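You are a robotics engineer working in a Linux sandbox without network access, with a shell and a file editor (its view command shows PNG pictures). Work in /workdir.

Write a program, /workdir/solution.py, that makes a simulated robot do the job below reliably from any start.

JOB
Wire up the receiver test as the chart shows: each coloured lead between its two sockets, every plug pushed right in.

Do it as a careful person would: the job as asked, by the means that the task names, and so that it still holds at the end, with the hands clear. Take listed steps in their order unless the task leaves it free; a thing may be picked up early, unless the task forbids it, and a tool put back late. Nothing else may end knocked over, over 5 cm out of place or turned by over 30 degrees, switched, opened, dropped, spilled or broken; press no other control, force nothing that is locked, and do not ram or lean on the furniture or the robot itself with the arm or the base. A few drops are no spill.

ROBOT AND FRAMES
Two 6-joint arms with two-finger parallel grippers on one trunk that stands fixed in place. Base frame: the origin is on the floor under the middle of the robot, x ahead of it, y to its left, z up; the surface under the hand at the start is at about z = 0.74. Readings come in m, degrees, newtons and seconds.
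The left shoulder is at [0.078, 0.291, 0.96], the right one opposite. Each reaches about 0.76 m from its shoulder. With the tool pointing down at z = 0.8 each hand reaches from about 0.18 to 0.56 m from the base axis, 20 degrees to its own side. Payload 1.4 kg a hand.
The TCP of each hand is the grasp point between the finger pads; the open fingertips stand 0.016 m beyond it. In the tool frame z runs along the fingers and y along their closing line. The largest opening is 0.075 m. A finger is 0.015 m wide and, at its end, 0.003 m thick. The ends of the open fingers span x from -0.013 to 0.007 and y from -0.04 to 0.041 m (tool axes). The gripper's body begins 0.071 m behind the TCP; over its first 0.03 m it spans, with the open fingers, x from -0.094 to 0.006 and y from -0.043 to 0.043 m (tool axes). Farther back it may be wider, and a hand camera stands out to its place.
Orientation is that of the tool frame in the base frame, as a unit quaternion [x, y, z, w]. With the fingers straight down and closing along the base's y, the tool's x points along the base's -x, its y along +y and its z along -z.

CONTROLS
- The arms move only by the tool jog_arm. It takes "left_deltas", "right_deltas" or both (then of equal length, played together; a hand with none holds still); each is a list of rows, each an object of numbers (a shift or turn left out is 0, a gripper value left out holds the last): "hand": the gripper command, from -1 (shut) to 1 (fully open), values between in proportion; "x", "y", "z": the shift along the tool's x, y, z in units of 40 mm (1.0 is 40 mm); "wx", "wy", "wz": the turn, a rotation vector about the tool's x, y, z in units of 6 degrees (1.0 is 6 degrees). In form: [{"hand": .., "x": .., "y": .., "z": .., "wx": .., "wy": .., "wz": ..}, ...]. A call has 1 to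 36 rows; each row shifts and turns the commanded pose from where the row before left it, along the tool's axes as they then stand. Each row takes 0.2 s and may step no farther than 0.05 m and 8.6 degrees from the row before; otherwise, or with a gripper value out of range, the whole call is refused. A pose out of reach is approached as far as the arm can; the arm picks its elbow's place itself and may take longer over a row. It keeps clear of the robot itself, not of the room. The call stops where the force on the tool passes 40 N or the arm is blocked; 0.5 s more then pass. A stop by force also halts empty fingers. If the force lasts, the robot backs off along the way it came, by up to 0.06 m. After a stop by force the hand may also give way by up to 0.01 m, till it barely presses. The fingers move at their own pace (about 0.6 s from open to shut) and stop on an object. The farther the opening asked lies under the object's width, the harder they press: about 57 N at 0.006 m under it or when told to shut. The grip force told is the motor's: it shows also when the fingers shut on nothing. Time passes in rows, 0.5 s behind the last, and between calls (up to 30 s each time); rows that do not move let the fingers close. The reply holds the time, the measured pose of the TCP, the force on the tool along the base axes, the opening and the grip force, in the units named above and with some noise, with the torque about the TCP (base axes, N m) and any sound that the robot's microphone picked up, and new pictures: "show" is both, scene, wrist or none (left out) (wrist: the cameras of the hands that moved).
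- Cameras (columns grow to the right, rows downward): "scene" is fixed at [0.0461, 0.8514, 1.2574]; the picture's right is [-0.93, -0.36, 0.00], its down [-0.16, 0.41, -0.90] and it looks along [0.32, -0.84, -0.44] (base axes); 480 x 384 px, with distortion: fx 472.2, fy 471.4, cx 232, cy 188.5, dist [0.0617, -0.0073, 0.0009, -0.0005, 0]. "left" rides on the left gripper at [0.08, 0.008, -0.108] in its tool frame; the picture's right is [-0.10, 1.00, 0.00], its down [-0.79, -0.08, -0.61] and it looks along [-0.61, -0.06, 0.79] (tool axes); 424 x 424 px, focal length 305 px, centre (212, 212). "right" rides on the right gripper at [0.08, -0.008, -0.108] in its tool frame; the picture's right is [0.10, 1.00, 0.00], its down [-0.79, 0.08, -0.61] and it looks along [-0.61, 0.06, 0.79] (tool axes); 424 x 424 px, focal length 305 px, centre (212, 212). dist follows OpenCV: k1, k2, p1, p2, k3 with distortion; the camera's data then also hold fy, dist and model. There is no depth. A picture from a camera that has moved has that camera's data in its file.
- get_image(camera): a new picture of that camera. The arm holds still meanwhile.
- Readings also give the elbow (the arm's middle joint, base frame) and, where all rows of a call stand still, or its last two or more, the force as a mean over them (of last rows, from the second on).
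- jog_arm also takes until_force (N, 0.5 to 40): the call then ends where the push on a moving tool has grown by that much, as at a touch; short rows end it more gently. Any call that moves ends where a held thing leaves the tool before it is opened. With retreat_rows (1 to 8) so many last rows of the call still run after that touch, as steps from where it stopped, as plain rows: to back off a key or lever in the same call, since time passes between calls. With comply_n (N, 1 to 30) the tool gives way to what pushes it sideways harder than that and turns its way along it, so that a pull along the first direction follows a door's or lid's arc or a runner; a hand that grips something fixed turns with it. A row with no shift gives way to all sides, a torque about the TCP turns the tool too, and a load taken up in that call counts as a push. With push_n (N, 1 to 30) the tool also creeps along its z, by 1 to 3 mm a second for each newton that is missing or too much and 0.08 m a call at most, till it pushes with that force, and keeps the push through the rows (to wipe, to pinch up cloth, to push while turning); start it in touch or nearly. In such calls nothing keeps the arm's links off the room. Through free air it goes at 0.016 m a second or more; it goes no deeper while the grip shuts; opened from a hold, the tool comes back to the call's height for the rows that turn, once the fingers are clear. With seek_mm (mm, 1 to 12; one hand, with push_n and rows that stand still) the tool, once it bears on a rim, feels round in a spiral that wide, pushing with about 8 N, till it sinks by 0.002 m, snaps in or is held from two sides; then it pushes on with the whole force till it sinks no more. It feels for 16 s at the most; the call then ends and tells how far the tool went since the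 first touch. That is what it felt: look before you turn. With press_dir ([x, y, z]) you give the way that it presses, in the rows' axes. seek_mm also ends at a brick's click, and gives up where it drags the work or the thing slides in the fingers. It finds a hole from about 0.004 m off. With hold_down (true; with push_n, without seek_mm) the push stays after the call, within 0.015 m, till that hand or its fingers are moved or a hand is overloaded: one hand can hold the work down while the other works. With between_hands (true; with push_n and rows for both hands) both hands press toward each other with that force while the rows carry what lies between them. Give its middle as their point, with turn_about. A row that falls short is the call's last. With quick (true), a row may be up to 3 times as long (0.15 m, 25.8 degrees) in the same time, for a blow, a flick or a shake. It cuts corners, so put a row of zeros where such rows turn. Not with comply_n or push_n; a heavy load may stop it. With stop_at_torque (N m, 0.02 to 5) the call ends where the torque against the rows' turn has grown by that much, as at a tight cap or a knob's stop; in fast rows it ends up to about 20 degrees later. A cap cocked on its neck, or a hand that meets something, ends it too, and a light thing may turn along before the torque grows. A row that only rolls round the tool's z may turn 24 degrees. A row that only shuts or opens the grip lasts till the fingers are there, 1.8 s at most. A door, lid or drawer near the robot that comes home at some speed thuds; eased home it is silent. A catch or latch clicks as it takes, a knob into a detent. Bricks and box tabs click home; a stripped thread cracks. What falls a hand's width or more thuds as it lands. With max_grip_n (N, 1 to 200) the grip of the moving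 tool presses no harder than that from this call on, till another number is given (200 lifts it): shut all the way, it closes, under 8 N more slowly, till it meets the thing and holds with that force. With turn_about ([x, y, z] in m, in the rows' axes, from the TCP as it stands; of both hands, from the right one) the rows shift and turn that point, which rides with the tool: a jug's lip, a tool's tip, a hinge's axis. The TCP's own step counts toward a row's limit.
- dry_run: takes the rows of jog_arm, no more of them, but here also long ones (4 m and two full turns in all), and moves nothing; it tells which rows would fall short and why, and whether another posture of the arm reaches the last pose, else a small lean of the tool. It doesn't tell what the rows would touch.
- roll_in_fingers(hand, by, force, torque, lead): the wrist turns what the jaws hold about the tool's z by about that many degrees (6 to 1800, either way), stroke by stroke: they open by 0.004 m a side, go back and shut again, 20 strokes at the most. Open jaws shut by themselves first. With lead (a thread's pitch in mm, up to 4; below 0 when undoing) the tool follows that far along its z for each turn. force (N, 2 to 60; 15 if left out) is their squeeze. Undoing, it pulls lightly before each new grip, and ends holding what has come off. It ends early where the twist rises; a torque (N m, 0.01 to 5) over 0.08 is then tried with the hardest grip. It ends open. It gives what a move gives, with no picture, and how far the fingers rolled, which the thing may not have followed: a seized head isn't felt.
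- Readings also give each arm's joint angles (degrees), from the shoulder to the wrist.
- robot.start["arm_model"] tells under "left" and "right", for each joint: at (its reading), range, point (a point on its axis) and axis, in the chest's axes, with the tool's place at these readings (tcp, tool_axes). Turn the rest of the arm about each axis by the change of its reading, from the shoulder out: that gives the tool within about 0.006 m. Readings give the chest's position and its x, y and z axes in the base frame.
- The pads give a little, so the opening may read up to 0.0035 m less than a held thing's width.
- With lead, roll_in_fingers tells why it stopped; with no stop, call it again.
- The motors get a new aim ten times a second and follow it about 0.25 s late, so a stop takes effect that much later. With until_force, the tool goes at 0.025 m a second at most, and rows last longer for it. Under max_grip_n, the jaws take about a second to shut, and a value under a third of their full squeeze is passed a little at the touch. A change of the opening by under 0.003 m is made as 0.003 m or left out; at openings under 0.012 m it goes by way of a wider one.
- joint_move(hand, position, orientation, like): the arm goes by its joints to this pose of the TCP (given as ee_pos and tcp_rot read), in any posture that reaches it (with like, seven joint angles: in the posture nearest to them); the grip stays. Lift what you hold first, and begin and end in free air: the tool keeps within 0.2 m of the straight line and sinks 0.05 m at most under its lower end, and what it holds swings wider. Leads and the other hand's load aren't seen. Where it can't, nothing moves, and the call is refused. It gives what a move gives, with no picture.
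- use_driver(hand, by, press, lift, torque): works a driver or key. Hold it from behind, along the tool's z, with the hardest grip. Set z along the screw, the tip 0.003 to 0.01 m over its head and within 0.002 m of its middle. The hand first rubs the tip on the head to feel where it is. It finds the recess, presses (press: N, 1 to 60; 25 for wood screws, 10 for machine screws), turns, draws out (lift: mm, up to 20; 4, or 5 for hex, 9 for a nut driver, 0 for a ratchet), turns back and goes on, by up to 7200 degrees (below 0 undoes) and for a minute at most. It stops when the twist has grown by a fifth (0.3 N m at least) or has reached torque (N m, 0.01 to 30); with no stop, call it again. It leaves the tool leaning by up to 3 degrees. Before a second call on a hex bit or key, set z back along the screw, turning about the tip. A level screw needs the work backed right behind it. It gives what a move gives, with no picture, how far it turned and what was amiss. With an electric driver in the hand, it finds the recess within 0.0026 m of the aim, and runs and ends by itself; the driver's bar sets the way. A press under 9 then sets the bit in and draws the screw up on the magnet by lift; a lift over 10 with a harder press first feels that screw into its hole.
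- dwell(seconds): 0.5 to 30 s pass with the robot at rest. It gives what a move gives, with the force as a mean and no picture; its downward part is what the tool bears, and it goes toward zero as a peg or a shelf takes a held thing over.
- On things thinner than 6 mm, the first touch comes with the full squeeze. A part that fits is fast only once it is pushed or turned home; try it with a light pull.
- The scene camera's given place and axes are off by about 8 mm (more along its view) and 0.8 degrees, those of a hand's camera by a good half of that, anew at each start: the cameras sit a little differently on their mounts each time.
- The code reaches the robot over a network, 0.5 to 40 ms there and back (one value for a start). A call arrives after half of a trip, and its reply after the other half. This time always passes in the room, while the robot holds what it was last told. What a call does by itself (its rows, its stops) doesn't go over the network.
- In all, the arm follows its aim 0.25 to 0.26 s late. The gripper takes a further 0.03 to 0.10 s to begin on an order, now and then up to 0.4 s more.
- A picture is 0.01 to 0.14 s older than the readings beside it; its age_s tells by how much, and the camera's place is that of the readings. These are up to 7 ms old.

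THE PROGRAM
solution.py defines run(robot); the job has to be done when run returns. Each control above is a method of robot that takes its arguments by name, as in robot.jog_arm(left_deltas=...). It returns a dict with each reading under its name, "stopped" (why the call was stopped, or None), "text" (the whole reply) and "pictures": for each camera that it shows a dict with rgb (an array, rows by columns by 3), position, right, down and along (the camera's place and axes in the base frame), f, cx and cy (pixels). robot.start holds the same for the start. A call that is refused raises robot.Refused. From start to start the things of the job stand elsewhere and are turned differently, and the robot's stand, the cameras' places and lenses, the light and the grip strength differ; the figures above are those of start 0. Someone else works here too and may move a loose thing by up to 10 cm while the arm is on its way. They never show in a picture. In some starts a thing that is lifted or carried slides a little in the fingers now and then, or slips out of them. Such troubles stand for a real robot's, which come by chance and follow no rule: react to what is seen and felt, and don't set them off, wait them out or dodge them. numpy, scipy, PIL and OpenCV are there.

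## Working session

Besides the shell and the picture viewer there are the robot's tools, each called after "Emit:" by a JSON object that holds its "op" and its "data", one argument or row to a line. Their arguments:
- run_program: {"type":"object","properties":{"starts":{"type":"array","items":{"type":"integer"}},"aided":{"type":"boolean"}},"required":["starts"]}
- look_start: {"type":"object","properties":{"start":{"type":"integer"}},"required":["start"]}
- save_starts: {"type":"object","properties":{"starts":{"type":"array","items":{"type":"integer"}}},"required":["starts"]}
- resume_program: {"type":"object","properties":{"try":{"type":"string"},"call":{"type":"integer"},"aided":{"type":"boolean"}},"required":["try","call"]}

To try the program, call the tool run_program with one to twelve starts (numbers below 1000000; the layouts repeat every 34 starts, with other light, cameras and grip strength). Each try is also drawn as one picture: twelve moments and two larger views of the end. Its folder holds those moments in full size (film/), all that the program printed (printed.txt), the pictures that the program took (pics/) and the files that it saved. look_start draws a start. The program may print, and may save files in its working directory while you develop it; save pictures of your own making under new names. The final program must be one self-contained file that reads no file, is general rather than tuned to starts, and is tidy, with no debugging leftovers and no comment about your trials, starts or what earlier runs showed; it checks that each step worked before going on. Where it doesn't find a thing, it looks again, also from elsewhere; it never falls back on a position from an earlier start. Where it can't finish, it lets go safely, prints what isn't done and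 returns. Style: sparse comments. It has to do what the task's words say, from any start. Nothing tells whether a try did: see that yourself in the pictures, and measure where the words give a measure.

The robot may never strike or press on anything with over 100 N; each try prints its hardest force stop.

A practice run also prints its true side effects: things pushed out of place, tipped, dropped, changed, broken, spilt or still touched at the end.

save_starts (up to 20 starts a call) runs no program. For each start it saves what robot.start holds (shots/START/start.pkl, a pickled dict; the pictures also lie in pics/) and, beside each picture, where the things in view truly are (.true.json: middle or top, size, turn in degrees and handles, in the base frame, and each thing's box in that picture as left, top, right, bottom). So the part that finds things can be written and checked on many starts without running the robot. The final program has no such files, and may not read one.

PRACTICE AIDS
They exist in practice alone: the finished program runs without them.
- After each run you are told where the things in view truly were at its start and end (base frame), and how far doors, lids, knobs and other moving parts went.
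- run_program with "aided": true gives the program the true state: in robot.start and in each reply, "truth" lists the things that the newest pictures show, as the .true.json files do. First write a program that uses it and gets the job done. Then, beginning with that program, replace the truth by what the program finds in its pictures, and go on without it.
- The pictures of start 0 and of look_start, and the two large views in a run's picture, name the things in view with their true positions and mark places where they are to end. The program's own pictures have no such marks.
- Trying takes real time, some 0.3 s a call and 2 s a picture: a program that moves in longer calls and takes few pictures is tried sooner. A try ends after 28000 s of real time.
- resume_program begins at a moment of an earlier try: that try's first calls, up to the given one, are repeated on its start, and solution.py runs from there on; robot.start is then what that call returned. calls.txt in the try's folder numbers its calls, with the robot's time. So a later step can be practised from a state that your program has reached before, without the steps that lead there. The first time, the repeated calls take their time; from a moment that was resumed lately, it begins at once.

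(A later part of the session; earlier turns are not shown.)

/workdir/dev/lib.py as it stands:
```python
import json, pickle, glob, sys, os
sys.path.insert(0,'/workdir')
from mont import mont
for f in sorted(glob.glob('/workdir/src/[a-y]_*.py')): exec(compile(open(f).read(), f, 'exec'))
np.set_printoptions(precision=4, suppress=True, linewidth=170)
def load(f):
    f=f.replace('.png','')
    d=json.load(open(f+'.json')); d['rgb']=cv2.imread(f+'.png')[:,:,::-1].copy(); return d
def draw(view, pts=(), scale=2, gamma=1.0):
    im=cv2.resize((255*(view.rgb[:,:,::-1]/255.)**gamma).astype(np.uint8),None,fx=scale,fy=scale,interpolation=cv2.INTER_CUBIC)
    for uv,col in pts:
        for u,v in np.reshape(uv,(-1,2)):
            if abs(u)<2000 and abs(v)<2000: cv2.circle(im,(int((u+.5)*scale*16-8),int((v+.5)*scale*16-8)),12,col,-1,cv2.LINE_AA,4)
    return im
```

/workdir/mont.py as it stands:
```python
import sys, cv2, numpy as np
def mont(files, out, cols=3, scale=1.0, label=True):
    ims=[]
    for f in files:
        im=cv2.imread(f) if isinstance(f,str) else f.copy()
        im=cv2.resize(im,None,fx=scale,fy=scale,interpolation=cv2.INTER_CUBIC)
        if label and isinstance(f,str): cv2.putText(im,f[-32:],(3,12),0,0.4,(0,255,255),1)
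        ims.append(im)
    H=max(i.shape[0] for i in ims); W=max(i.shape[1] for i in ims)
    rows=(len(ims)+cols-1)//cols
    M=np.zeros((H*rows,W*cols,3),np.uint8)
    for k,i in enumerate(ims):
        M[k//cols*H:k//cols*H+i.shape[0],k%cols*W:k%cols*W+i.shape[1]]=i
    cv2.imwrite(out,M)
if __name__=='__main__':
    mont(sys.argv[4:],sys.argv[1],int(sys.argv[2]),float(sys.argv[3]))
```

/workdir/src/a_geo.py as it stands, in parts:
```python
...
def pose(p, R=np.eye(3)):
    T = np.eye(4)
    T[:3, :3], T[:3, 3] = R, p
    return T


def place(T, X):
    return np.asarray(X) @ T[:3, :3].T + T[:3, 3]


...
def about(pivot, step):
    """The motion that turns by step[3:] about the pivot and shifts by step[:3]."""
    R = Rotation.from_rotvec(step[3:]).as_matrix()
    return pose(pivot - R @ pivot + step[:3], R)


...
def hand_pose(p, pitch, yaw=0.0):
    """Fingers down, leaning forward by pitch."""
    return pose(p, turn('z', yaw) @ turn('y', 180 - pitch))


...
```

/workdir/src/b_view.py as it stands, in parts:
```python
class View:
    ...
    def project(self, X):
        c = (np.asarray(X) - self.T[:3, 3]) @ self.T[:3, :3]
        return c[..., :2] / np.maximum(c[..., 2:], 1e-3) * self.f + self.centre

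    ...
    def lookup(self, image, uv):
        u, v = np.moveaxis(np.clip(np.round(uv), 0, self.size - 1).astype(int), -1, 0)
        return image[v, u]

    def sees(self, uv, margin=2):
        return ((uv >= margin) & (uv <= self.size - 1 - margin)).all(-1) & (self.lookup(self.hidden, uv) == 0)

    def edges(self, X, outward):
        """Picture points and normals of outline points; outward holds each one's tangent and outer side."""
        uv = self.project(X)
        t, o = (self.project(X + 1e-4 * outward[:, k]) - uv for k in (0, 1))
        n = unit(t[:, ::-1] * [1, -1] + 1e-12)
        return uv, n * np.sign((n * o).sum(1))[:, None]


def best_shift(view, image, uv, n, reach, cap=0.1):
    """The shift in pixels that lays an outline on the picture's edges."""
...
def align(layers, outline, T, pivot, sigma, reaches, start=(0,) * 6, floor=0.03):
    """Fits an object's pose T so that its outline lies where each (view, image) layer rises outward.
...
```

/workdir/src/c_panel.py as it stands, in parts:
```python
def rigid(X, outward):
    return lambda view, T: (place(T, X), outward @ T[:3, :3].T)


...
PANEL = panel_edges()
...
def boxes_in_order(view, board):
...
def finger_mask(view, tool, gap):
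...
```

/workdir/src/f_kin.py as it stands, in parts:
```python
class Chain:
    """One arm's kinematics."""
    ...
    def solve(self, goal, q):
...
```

```bash
cd /workdir; python3 - <<'E'
L=open('src/c_panel.py').read().split('\n')
new='''    for _, T in sorted(guesses, key=lambda g: -g[0])[:30]:
        T, found, seen = align([(view, view.smooth.min(-1))], rigid(*PANEL), T, T[:3, 3], [0.02] * 3 + [0.08] * 3,
                               (5, 4, 3, 2, 1.5))
        if len(found) > max(100, 0.75 * seen) and boxes_in_order(view, T):
            return T
    return None


def track_board(view, guess):
    """The board's pose near a guess, or None."""
    image, fits = view.smooth.min(-1), []
    X, outward = rigid(*PANEL)(view, guess)
    near = view.sees(view.project(X), -10)
    if near.sum() < 40:
        return None
    pivot = X[near].mean(0)
    scale = (pivot - view.T[:3, 3]) @ view.T[:3, 2] / view.f
    for depth, roll in itertools.product((0, -0.008, 0.008), (0, -0.03, 0.03)):
        start = np.r_[depth * view.T[:3, 2], roll * view.T[:3, 2]]
        shift = best_shift(view, image, *view.edges(place(about(pivot, start), X[near]), outward[near]), 24)
        start[:3] += view.T[:3, :2] @ shift * scale
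        T, found, seen = align([(view, image)], rigid(*PANEL), guess, pivot, [0.008] * 3 + [0.03] * 3,
                               (6, 4, 3, 2, 1.5), start)
        fits.append((len(found), seen, T))
        if len(found) > 0.7 * seen:
            break
    count, seen, T = max(fits, key=lambda f: f[0])
    return T if count > max(40, 0.4 * seen) else None'''.split('\n')
L[67:71]=new
open('src/c_panel.py','w').write('\n'.join(L))
E
cd dev; python3 t10.py
```

```text
016_start1/d left frac [0.99, 1.0, 0.94, 0.94] d [ 0.9 -0.9 -0.3 -0.2  0.4  0.2]
[[-0.6 -5.7 10.3 -1.  -1.1 -0.2 -0.4 -1.   3.3 -0.1  0.1  0.3]
 [ 0.  -6.3  0.6 -0.8 -2.  -0.9  0.3 -1.4 -5.6 -0.3 -0.6 -0.3]
 [-1.9 -6.3  9.9 -1.   0.5 -0.2 -1.3  1.3  1.5  0.1  1.6  0.3]
 [ 1.2 -2.7 11.3  0.  -0.9 -0.3 -2.1  2.1  4.6  0.3  0.6  0.1]]
016_start1/d right frac [1.0, 1.0, 0.97, 0.96] d [ 1.2 -1.3 -0.1 -0.1  2.5  2.7]
[[ 2.4  4.7 10.8  1.4 -2.2 -2.2  1.1  2.2  1.5 -0.   0.4 -0.1]
 [ 3.9  1.7  2.  -1.8 -2.7 -1.4  1.5  0.5 -3.7  0.2 -0.6  0.1]
 [ 0.7 -0.5 10.9 -0.4 -0.4 -2.5 -3.7 -1.1  4.1 -0.   1.  -0.1]
 [ 1.8  2.2 11.1  0.5 -1.3 -2.3 -1.9 -0.5  2.9  0.   0.9  0. ]]
016_start12/ left frac [0.99, 1.0, 0.94, 0.94] d [ 0.4 -1.2 -0.1 -0.6 -1.3 -1. ]
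[[-2.3 -7.8 10.3 -1.7 -0.5 -1.8 -1.1 -1.5  3.5 -0.2  0.1  0. ]
 [ 0.1 -7.2  2.5 -2.4 -1.5 -1.6  0.4 -0.5 -5.3 -0.2 -0.6 -0.2]
 [-2.9 -7.4  9.  -1.7  1.1 -1.7 -2.1  1.4  0.2  0.   1.4  0.1]
 [ 2.6 -3.8 13.2 -0.7 -1.2 -1.7 -1.5  2.8  5.5  0.3  0.4  0.3]]
016_start12/ right frac [1.0, 1.0, 0.94, 0.96] d [ 1.5 -1.5 -0.  -0.4  1.9 -0.5]
[[ 0.6  6.9 12.3  0.  -1.9  0.7  1.   3.5  2.6  0.1  0.6 -0.1]
 [ 3.6  3.2  1.3 -0.6 -2.8  2.   1.8  0.7 -5.3  0.6 -0.5  0.1]
 [-0.1  0.5 13.8 -2.5 -0.3  0.5 -5.3 -1.5  5.5 -0.7  1.6 -0.2]
 [ 1.1  3.3 13.  -0.8 -1.4  0.7 -1.8 -1.   3.7  0.   1.  -0.1]]
016_start14/ left frac [0.97, 1.0, 0.95, 0.93] d [ 0.9  1.1 -2.4  1.9  2.6 -3.5]
[[ 6.4  1.5  7.9  4.4 -0.9 -2.   2.  -0.6 -0.3  0.1  0.2  0. ]
 [ 4.4 -0.6  0.1  3.  -1.6 -4.4  2.8 -3.8 -1.6  0.4 -0.6 -0.1]
 [ 3.4  1.5  6.5  4.4 -0.  -2.3  0.7  2.   3.1  0.3  1.3  0.2]
 [ 2.4  1.2  5.5  4.5  0.7 -2.  -3.9 -1.1  1.4  0.2  0.8  0.1]]
016_start14/ right frac [1.0, 1.0, 0.94, 0.95] d [ 0.5 -1.1 -0.4  0.2  0.  -3.3]
[[-0.   5.3 11.6 -0.9 -0.3  3.   0.4  4.4  4.4  0.3  0.6 -0. ]
 [ 3.5  0.9  1.8  0.3 -1.8  3.9  1.7  0.1 -5.6  0.2 -0.5  0.1]
 [ 0.7 -1.8 12.1 -2.8  0.2  3.1 -4.5 -1.8  3.9 -0.5  1.5 -0. ]
 [ 0.8  0.7 11.1 -1.8 -0.3  3.1 -3.  -0.8  3.1 -0.1  1.  -0. ]]
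LOST ../runs/016_start18/data.pkl left pre2
016_start18/ left frac [1.0, 0.97, 0.92] d [-0.7  2.9 -3.2  3.4  0.4 -4.5]
[[ 6.2  7.3 -2.5  5.2  2.  -2.7  2.3  1.4 -2.5 -0.1 -0.  -0.2]
 [ 3.8  2.8  3.   1.6  2.5 -3.9  1.5 -4.3  1.   0.6 -0.5 -0.1]
 [ 3.2  8.  -2.   4.6  3.4 -2.7 -1.4  1.7  3.1  0.   1.1  0.1]]
016_start18/ right frac [1.0, 1.0, 0.92, 0.96] d [-0.8  1.8 -2.3  2.4  0.8 -0.5]
[[ 5.6 -4.7 -0.7 -1.9  0.7 -0.8  1.1  0.2 -2.3  0.2 -0.1  0. ]
 [ 5.5 -3.7 -1.3 -2.7  0.2 -0.   0.7  1.5 -1.1 -0.8 -0.7  0.3]
 [ 3.6 -4.1  1.3 -1.8  2.4 -0.7 -1.3  0.5  2.8  0.2  1.2  0.1]
 [ 6.5 -5.9  0.4 -2.1  1.3 -0.8  0.6 -1.4  2.2  0.2  0.6 -0.1]]
016_start21/ left frac [1.0, 1.0, 0.92, 0.92] d [-1.9  0.5 -1.4  1.7 -3.7 -2.4]
016_start21/ right frac [0.99, 1.0, 0.91, 0.95] d [-2.4  1.6 -2.3  2.9 -3.9 -2.1]
016_start25/ left frac [0.99, 0.99, 0.93, 0.95] d [-0.1  2.  -3.3  3.6  2.  -1.6]
LOST ../runs/016_start25/data.pkl right survey
016_start25/ right frac [0.98, 0.95, 0.96] d [-1.4  2.2 -4.1  5.7 -3.6 -3.5]
016_start3/d left frac [1.0, 1.0, 0.94, 0.95] d [ 1.3 -1.4 -0.  -0.4  2.1  0.8]
016_start3/d right frac [0.99, 1.0, 0.93, 0.95] d [-1.5  1.6 -2.4  2.6 -1.9 -2.7]
016_start30/ left frac [0.99, 0.98, 0.95, 0.94] d [-0.8  1.9 -2.6  2.9 -0.7 -5.6]
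016_start30/ right frac [1.0, 1.0, 0.91, 0.97] d [ 0.8 -1.5  0.3 -0.5  0.8  0.4]
016_start33/ left frac [0.99, 1.0, 0.94, 0.91] d [-0.3  0.7 -1.9  2.3  0.4  2.7]
016_start33/ right frac [1.0, 0.71, 0.98, 0.97] d [-0.6 -2.   1.2 -0.4 -2.1  3.8]
016_start5/d left frac [0.97, 0.95, 0.95, 0.91] d [ 1.2  0.1 -1.1  0.6  3.   0.3]
016_start5/d right frac [1.0, 1.0, 0.65, 0.95] d [-0.1  3.  -2.7  3.3  2.  -1.9]
016_start7/d left frac [1.0, 1.0, 0.93, 0.93] d [-0.9  0.5 -1.3  1.4 -1.   0.8]
016_start7/d right frac [0.98, 1.0, 0.91, 0.96] d [-0.2  0.3 -1.2  1.4 -0.4  0.1]
016_start9/d left frac [0.98, 0.94, 0.92, 0.89] d [-2.2  1.8 -2.8  3.8 -2.4  0.2]
016_start9/d right frac [1.0, 0.99, 0.65, 0.98] d [-1.1  3.1 -3.7  5.2  0.3  1.6]
```

```bash
cd /workdir
ls runs/01[0-5]_start8/pics | head -80 | tr '\n' ' '; python3 - <<'E'
import cv2,glob,pickle
from mont import mont
ims=[]
for f in sorted(glob.glob('runs/014_start8/pics/*left.png'))[-4:]+sorted(glob.glob('runs/015_start8/pics/*left.png'))[-2:]:
    im=cv2.imread(f); print(f); ims.append(im[70:240,120:290])
mont(ims,'v/a.png',3,3.3)
E
```

```text
runs/010_start8/pics: 000_left.json 000_left.png 000_right.json 000_right.png 000_scene.json 000_scene.png 003_left.json 003_left.png 004_left.json 004_left.png 006_left.json 006_left.png 009_left.json 009_left.png 026_left.json 026_left.png 030_left.json 030_left.png 034_left.json 034_left.png 041_left.json 041_left.png 045_left.json 045_left.png 050_left.json 050_left.png 053_left.json 053_left.png 057_left.json 057_left.png 061_left.json 061_left.png 064_left.json 064_left.png 066_left.json 066_left.png 068_left.json 068_left.png 071_left.json 071_left.png 072_scene.json 072_scene.png  runs/011_start8/pics: 000_left.json 000_left.png 000_right.json 000_right.png 000_scene.json 000_scene.png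  runs/012_start8/pics: 047_left.json 047_left.png 252_left.json 252_left.png  runs/013_start8/pics: 036_left.json 036_left.png 066_left.json 066_left.png 068_left.json 068_left.png 070_left.json 070_left.png 073_left.json 073_left.png 075_left.json 075_left.png 076_scene.json 076_scene.png  runs/014_start8/pics: 036_left.json 036_left.png 058_left.json 058_left.png 060_left.json runs/014_start8/pics/058_left.png
runs/014_start8/pics/060_left.png
runs/014_start8/pics/062_left.png
runs/014_start8/pics/064_left.png
runs/015_start8/pics/036_left.png
```

View /workdir/v/a.png

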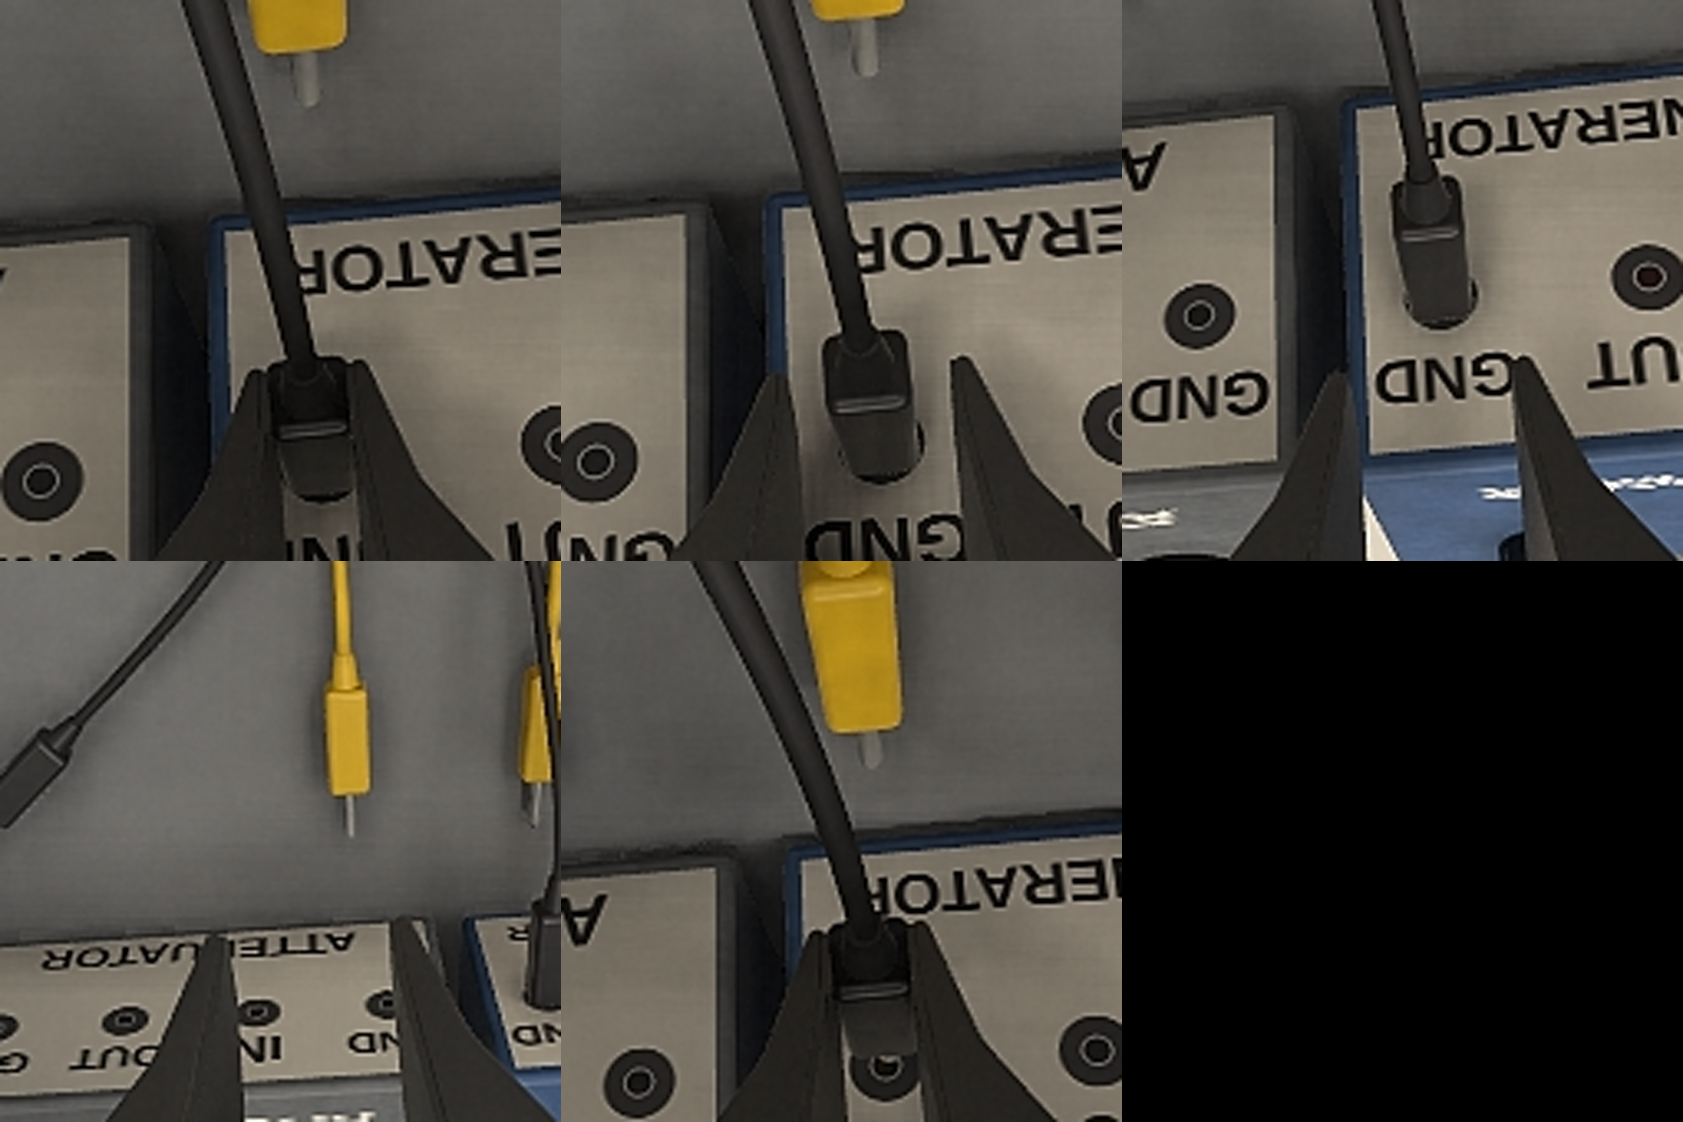

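```bash
cd /workdir; python3 - <<'E'
import glob,pickle
from mont import mont
ims=[]
for f in sorted(glob.glob('runs/016_start*/data.pkl')):
    D=pickle.load(open(f,'rb'))
    for o in D['out'][4:6][::-1]: ims.append(o['pic']['rgb'][:230,:,::-1].copy())
mont(ims,'v/a.png',4,1.0)
E
```

```text
(no output)
```

View /workdir/v/a.png

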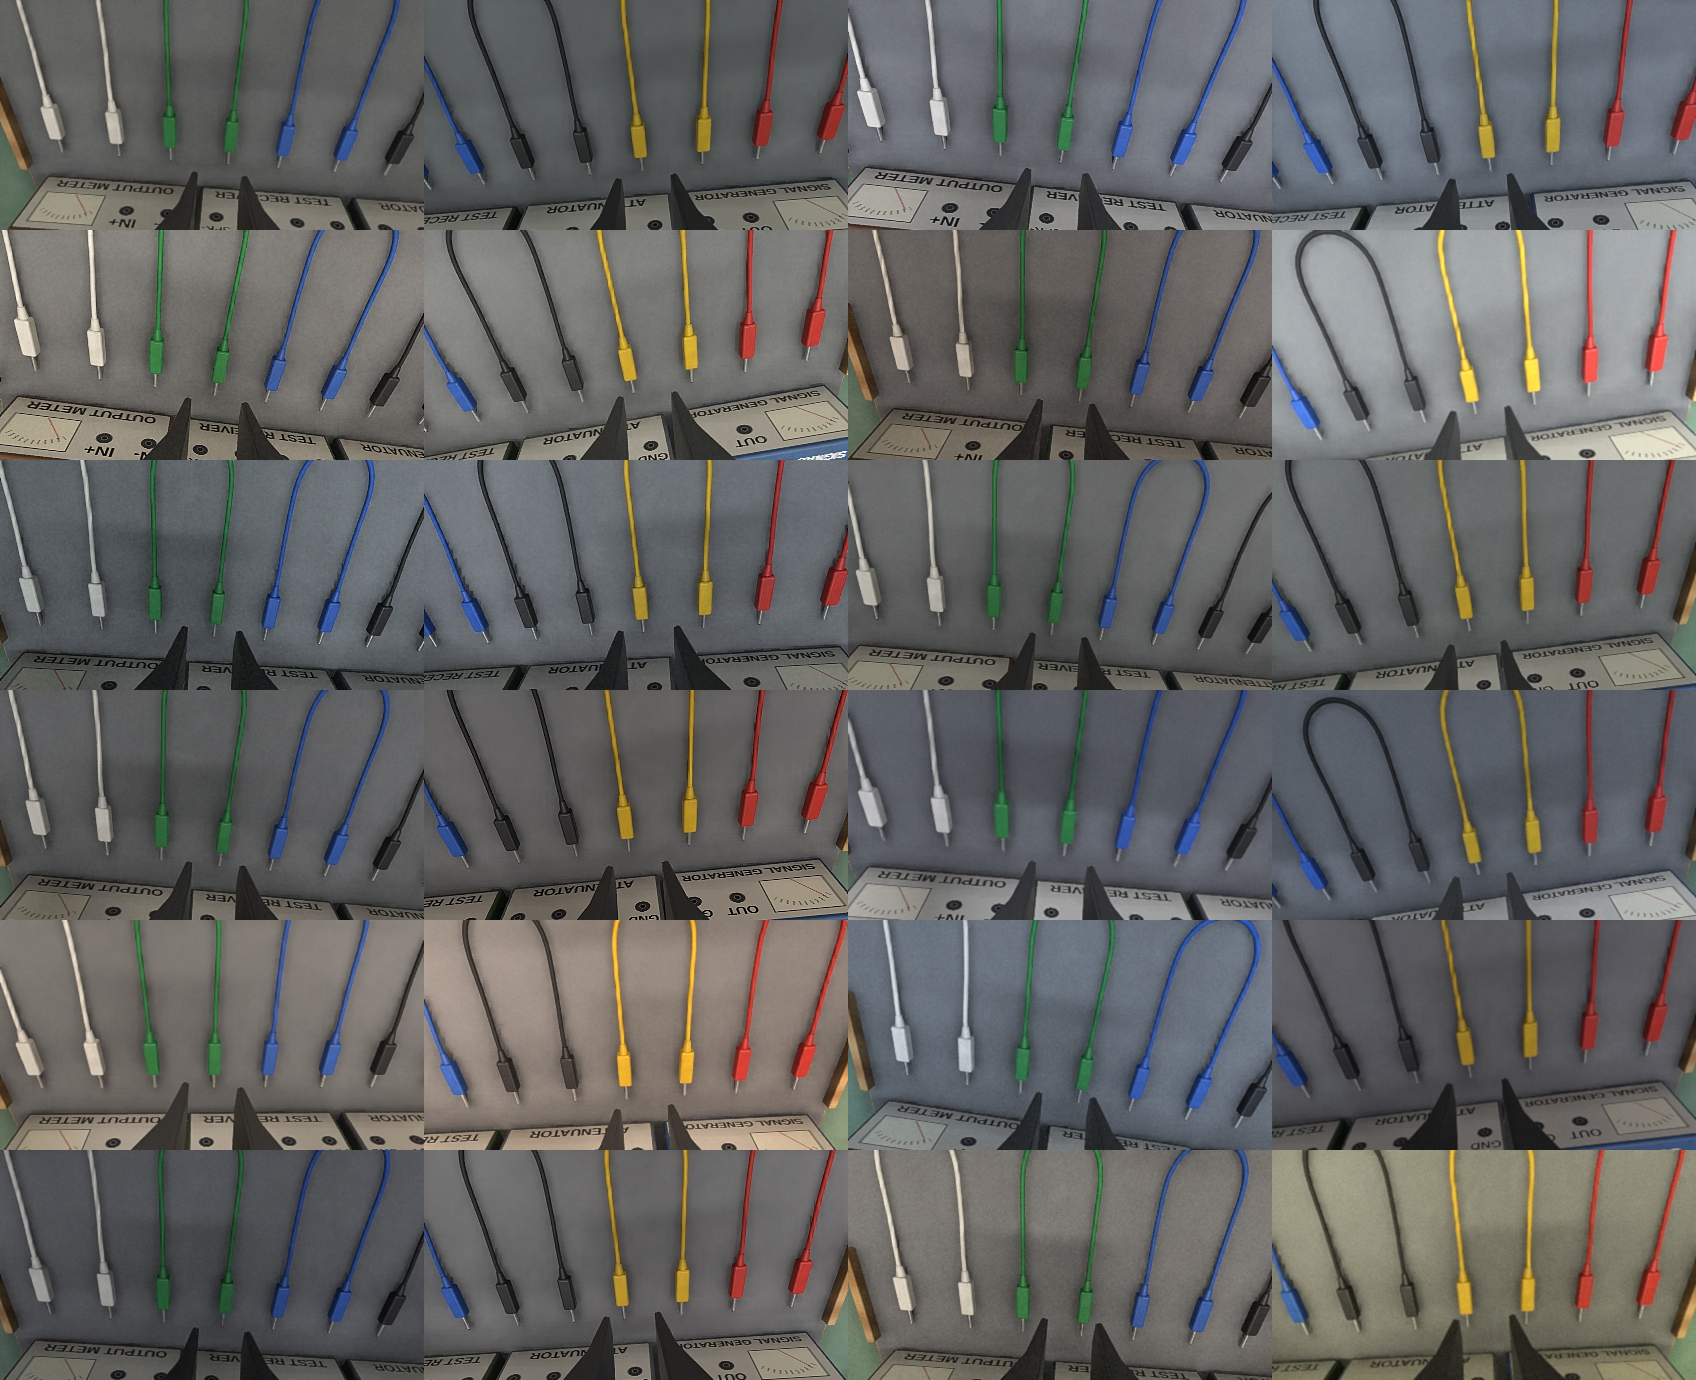

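```bash
cd /workdir/dev; cat > t11.py <<'E'
exec(open('lib.py').read())
res=pickle.load(open('t10.pkl','rb'))
V0 = dict(red=(.304, .246), yellow=(.194, .136), black=(.084, .026), blue=(-.026, -.084), green=(-.136, -.194), white=(-.246, -.304))
C={c:[] for c in V0}; Pl=[]
for R in res:
    for a in R['rec']:
        if a['tag']!='survey' or a['frac']<.9: continue
        v=a['view']
        for c,ys in V0.items():
            for y in ys:
                uv=v.project([[-.064,y,.012],[-.064,y+.025,0],[-.064,y-.025,0]])
                if v.sees(uv,5).all():
                    l=v.lookup(v.log,uv); C[c].append(l[0]-l[1:].mean(0))
for c in C:
    d=np.array(C[c]); f=np.c_[d.mean(1),d[:,0]-d[:,1],d[:,2]-d[:,1]]; print(c,len(d),np.median(f,0).round(2),f.min(0).round(2),f.max(0).round(2))
for R in res:
    K=Chain(R['model'],pose([0,0,.96])); s=1 if R['side']=='left' else -1; B=R['Bt']; x=max(-.09,.335-B[0,3]); out=[]
    cmd=dict(far=hand_pose([.31,.13*s,.94],42),survey=B@hand_pose([-.11,.15*s,.16],0),pre1=B@hand_pose([x,.084 if s>0 else -.246,.065],38),pre2=B@hand_pose([x,.304 if s>0 else -.136,.095],38))
    for a in R['rec']: out.append(np.degrees(K.solve(cmd[a['tag']],a['q'])-a['q']))
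    print(R['f'][8:20],R['side'][0],*[o.round(1) for o in out])
print(res[0]['model']['range'], np.degrees(res[0]['rec'][2]['q']))
E
python3 t11.py
```

```text
red 21 [-0.26  1.04 -0.1 ] [-0.29  0.97 -0.14] [-0.22  1.09 -0.08]
yellow 24 [ 0.06  0.2  -1.12] [ 0.01  0.14 -1.16] [ 0.11  0.21 -1.  ]
black 30 [-0.63  0.02 -0.  ] [-0.72 -0.01 -0.02] [-0.5   0.04  0.02]
blue 29 [-0.13 -0.41  0.54] [-0.2  -0.47  0.5 ] [-0.07 -0.33  0.58]
green 20 [-0.25 -0.69 -0.5 ] [-0.32 -0.74 -0.54] [-0.15 -0.61 -0.47]
white 17 [ 0.62  0.02 -0.05] [ 0.55  0.01 -0.07] [ 0.7   0.04 -0.04]
016_start1/d l [ 0.1 -0.7  0.5  0.1  0.2 -0.5] [-0.2  0.5 -0.3 -0.2 -0.2 -0.3] [ 0.2  0.3  0.6 -0.5  0.4  0.1] [-0.6 -0.5  0.7 -0.3 -0.7 -0.7]
016_start1/d r [ 0.4 -0.4  0.5 -0.3  0.6  0.3] [-0.1  0.5 -0.6  0.3 -0.1 -0.5] [-0.1  0.5  0.3 -0.6 -0.4 -0.2] [-0.1  0.3 -0.2  0.2  0.3  0.2]
016_start12/ l [-0.1  0.   0.6 -0.3  0.2  0.1] [-0.2  0.5 -0.8  0.5 -0.4 -0.5] [-0.1  0.4  0.8 -0.7  0.3 -0. ] [-0.2 -0.8  0.4  0.2 -0.3 -0.5]
016_start12/ r [ 0.2 -0.5  0.5 -0.4  0.2  0.2] [-0.4  0.8 -0.6  0.1 -0.1 -0.7] [ 0.   0.8  0.2 -0.5  0.1 -0.3] [-0.2  0.6 -0.7  0.6  0.4 -0.1]
016_start14/ l [-0.1  0.2  0.3 -0.4  0.2 -0.2] [-0.3  0.6 -0.6  0.4 -0.3 -0.3] [-0.1  0.5  1.  -0.9  0.2 -0.3] [-0.3 -0.5  0.6 -0.7 -0.5 -0.4]
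016_start14/ r [ 0.1  0.6 -0.7 -0.4  0.3  0.2] [-0.1  0.8 -0.7  0.1 -0.3 -0.2] [-0.3  0.3  0.7 -0.4 -0.6 -0.5] [-0.4 -0.6 -0.6  0.4  0.1 -0.1]
016_start18/ l [ 0.3  0.5 -0.  -0.1  0.6  0.2] [-0.3  0.3 -0.5  0.6 -0.1 -0.1] [ 0.1  0.5  0.5 -0.6  0.4 -0. ]
016_start18/ r [-0.1 -0.2  0.6 -0.9  0.4  0.2] [-0.3  0.5 -0.1  0.  -0.  -0.5] [-0.5 -0.7  0.5 -0.3  0.1 -0.6] [-0.1  0.6 -0.2 -0.1  0.4  0.1]
016_start21/ l [ 0.3 -0.1  0.5 -0.6  0.6  0.3] [-0.2  0.6 -0.9  0.7 -0.4 -0.3] [ 0.3  0.3  0.2 -0.1  0.5  0.2] [-0.  -0.7 -0.1  0.4 -0.4  0. ]
016_start21/ r [ 0.2 -0.5  0.6 -0.6  0.2 -0.3] [-0.3  0.4 -0.  -0.2 -0.1 -0.3] [-0.  -0.2  0.7 -0.9  0.2 -0.3] [ 0.2  0.2 -0.1  0.1  0.6  0.2]
016_start25/ l [ 0.5  0.6  0.4 -0.3  0.7  0.6] [-0.2  0.4  0.2  1.4 -0.2 -0.2] [ 0.2 -0.4  0.6 -0.5  0.5  0. ] [-0.3 -1.1  0.9 -0.7 -0.2 -0.3]
016_start25/ r [ 0.2  0.1 -0.5 -0.5  0.4  0.3] [-0.2 -0.2  0.4 -0.  -0.1 -0. ] [-0.1 -0.2 -0.6 -0.   0.2  0.2]
016_start3/d l [ 0.1 -0.8  0.7 -0.2  0.4  0. ] [-0.2  0.8 -0.4 -0.1 -0.3 -0.5] [ 0.1  1.5 -0.4 -0.5  0.3  0. ] [-0.3 -1.3  0.2  0.4 -0.4 -0.4]
016_start3/d r [ 0.1 -0.4  0.3 -0.2  0.4 -0.4] [-0.1  0.6 -0.3  0.  -0.2  0. ] [-0.1 -0.5  1.2 -0.9  0.5 -0.4] [ 0.7 -0.2 -0.6  1.   0.8  0.7]
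016_start30/ l [ 0.1 -0.3  0.3 -0.2  0.4 -0.2] [-0.3  0.5 -0.3 -0.1 -0.3 -0.5] [ 0.1  0.7 -0.1  0.   0.2  0. ] [ 0.2 -0.9  0.4  0.8  0.1  0.1]
016_start30/ r [ 0.5 -0.7  0.8 -0.3  0.9  0.3] [-0.3  0.6 -0.7  0.3 -0.3 -0.5] [-0.5  0.1  0.4 -0.5 -0.1 -0.4] [ 0.1  0.1 -0.2  0.4  0.4  0.4]
016_start33/ l [ 0.  -0.5  0.6 -0.5  0.2 -0.1] [-0.2  0.7 -0.8  0.5 -0.3 -0.4] [ 0.1  0.5  0.6 -0.5  0.4  0. ] [-0.1 -0.  -0.5  0.5 -0.3 -0.2]
016_start33/ r [ 0.1 -0.8  0.9 -0.6  0.5 -0.3] [-0.3  0.6 -0.3 -0.1 -0.3 -0.4] [-0.2 -1.   0.8 -0.7  0.  -0.5] [ 0.   0.4 -0.2  0.   0.4  0.1]
016_start5/d l [ 0.2 -0.7  0.3  0.5  0.6  0. ] [-0.2  0.4 -0.3  0.1 -0.2 -0. ] [0.4 0.5 0.  0.3 0.6 0.6] [ 0.5 -0.5  0.4  0.   0.3  0.4]
016_start5/d r [ 0.4 -0.4  0.   0.3  0.5  0.4] [-0.2  0.6 -0.2  0.  -0.  -0.1] [-0.   0.6  0.1 -0.2 -0.2 -0.2] [-0.3 -0.2  0.1  0.5 -0.1 -0.2]
016_start7/d l [ 0.4  0.2  0.8 -0.4  0.8  0.3] [-0.3  0.3 -0.3  0.1 -0.4 -0.6] [ 0.3  0.7  0.6 -0.9  0.5  0. ] [ 0.1 -1.   1.  -0.6 -0.1 -0.2]
016_start7/d r [-0.1 -0.5  0.8 -0.6  0.1 -0.1] [-0.1  0.4 -0.5  0.4 -0.2 -0.6] [-0.6  0.2  0.4 -0.1 -0.6 -0.5] [ 0.  -0.6 -0.6  0.7  0.4  0.2]
016_start9/d l [-0.1  0.7 -0.3 -0.1  0.2  0.3] [-0.   1.  -1.   0.7 -0.3 -0.2] [ 0.   0.6  0.4 -0.2  0.2  0.1] [ 0.1 -0.7  0.4  0.  -0.4 -0.1]
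016_start9/d r [ 0.1 -0.3  0.1 -0.5 -0.1 -0. ] [-0.2  0.7 -0.6  0.2 -0.1 -0.3] [ 0.  -0.3  0.7 -0.3 -0.1 -0.2] [ 0.3 -0.7  0.3 -0.2  0.3  0.1]
[[-148.0, 173.0], [-88.0, 118.0], [0.0, 0.0], [2.0, 175.0], [-88.0, 88.0], [2.0, 178.0], [-118.0, 118.0]] [ 52.4665  25.4885 116.1272  12.1164 118.5074  44.8001]
```

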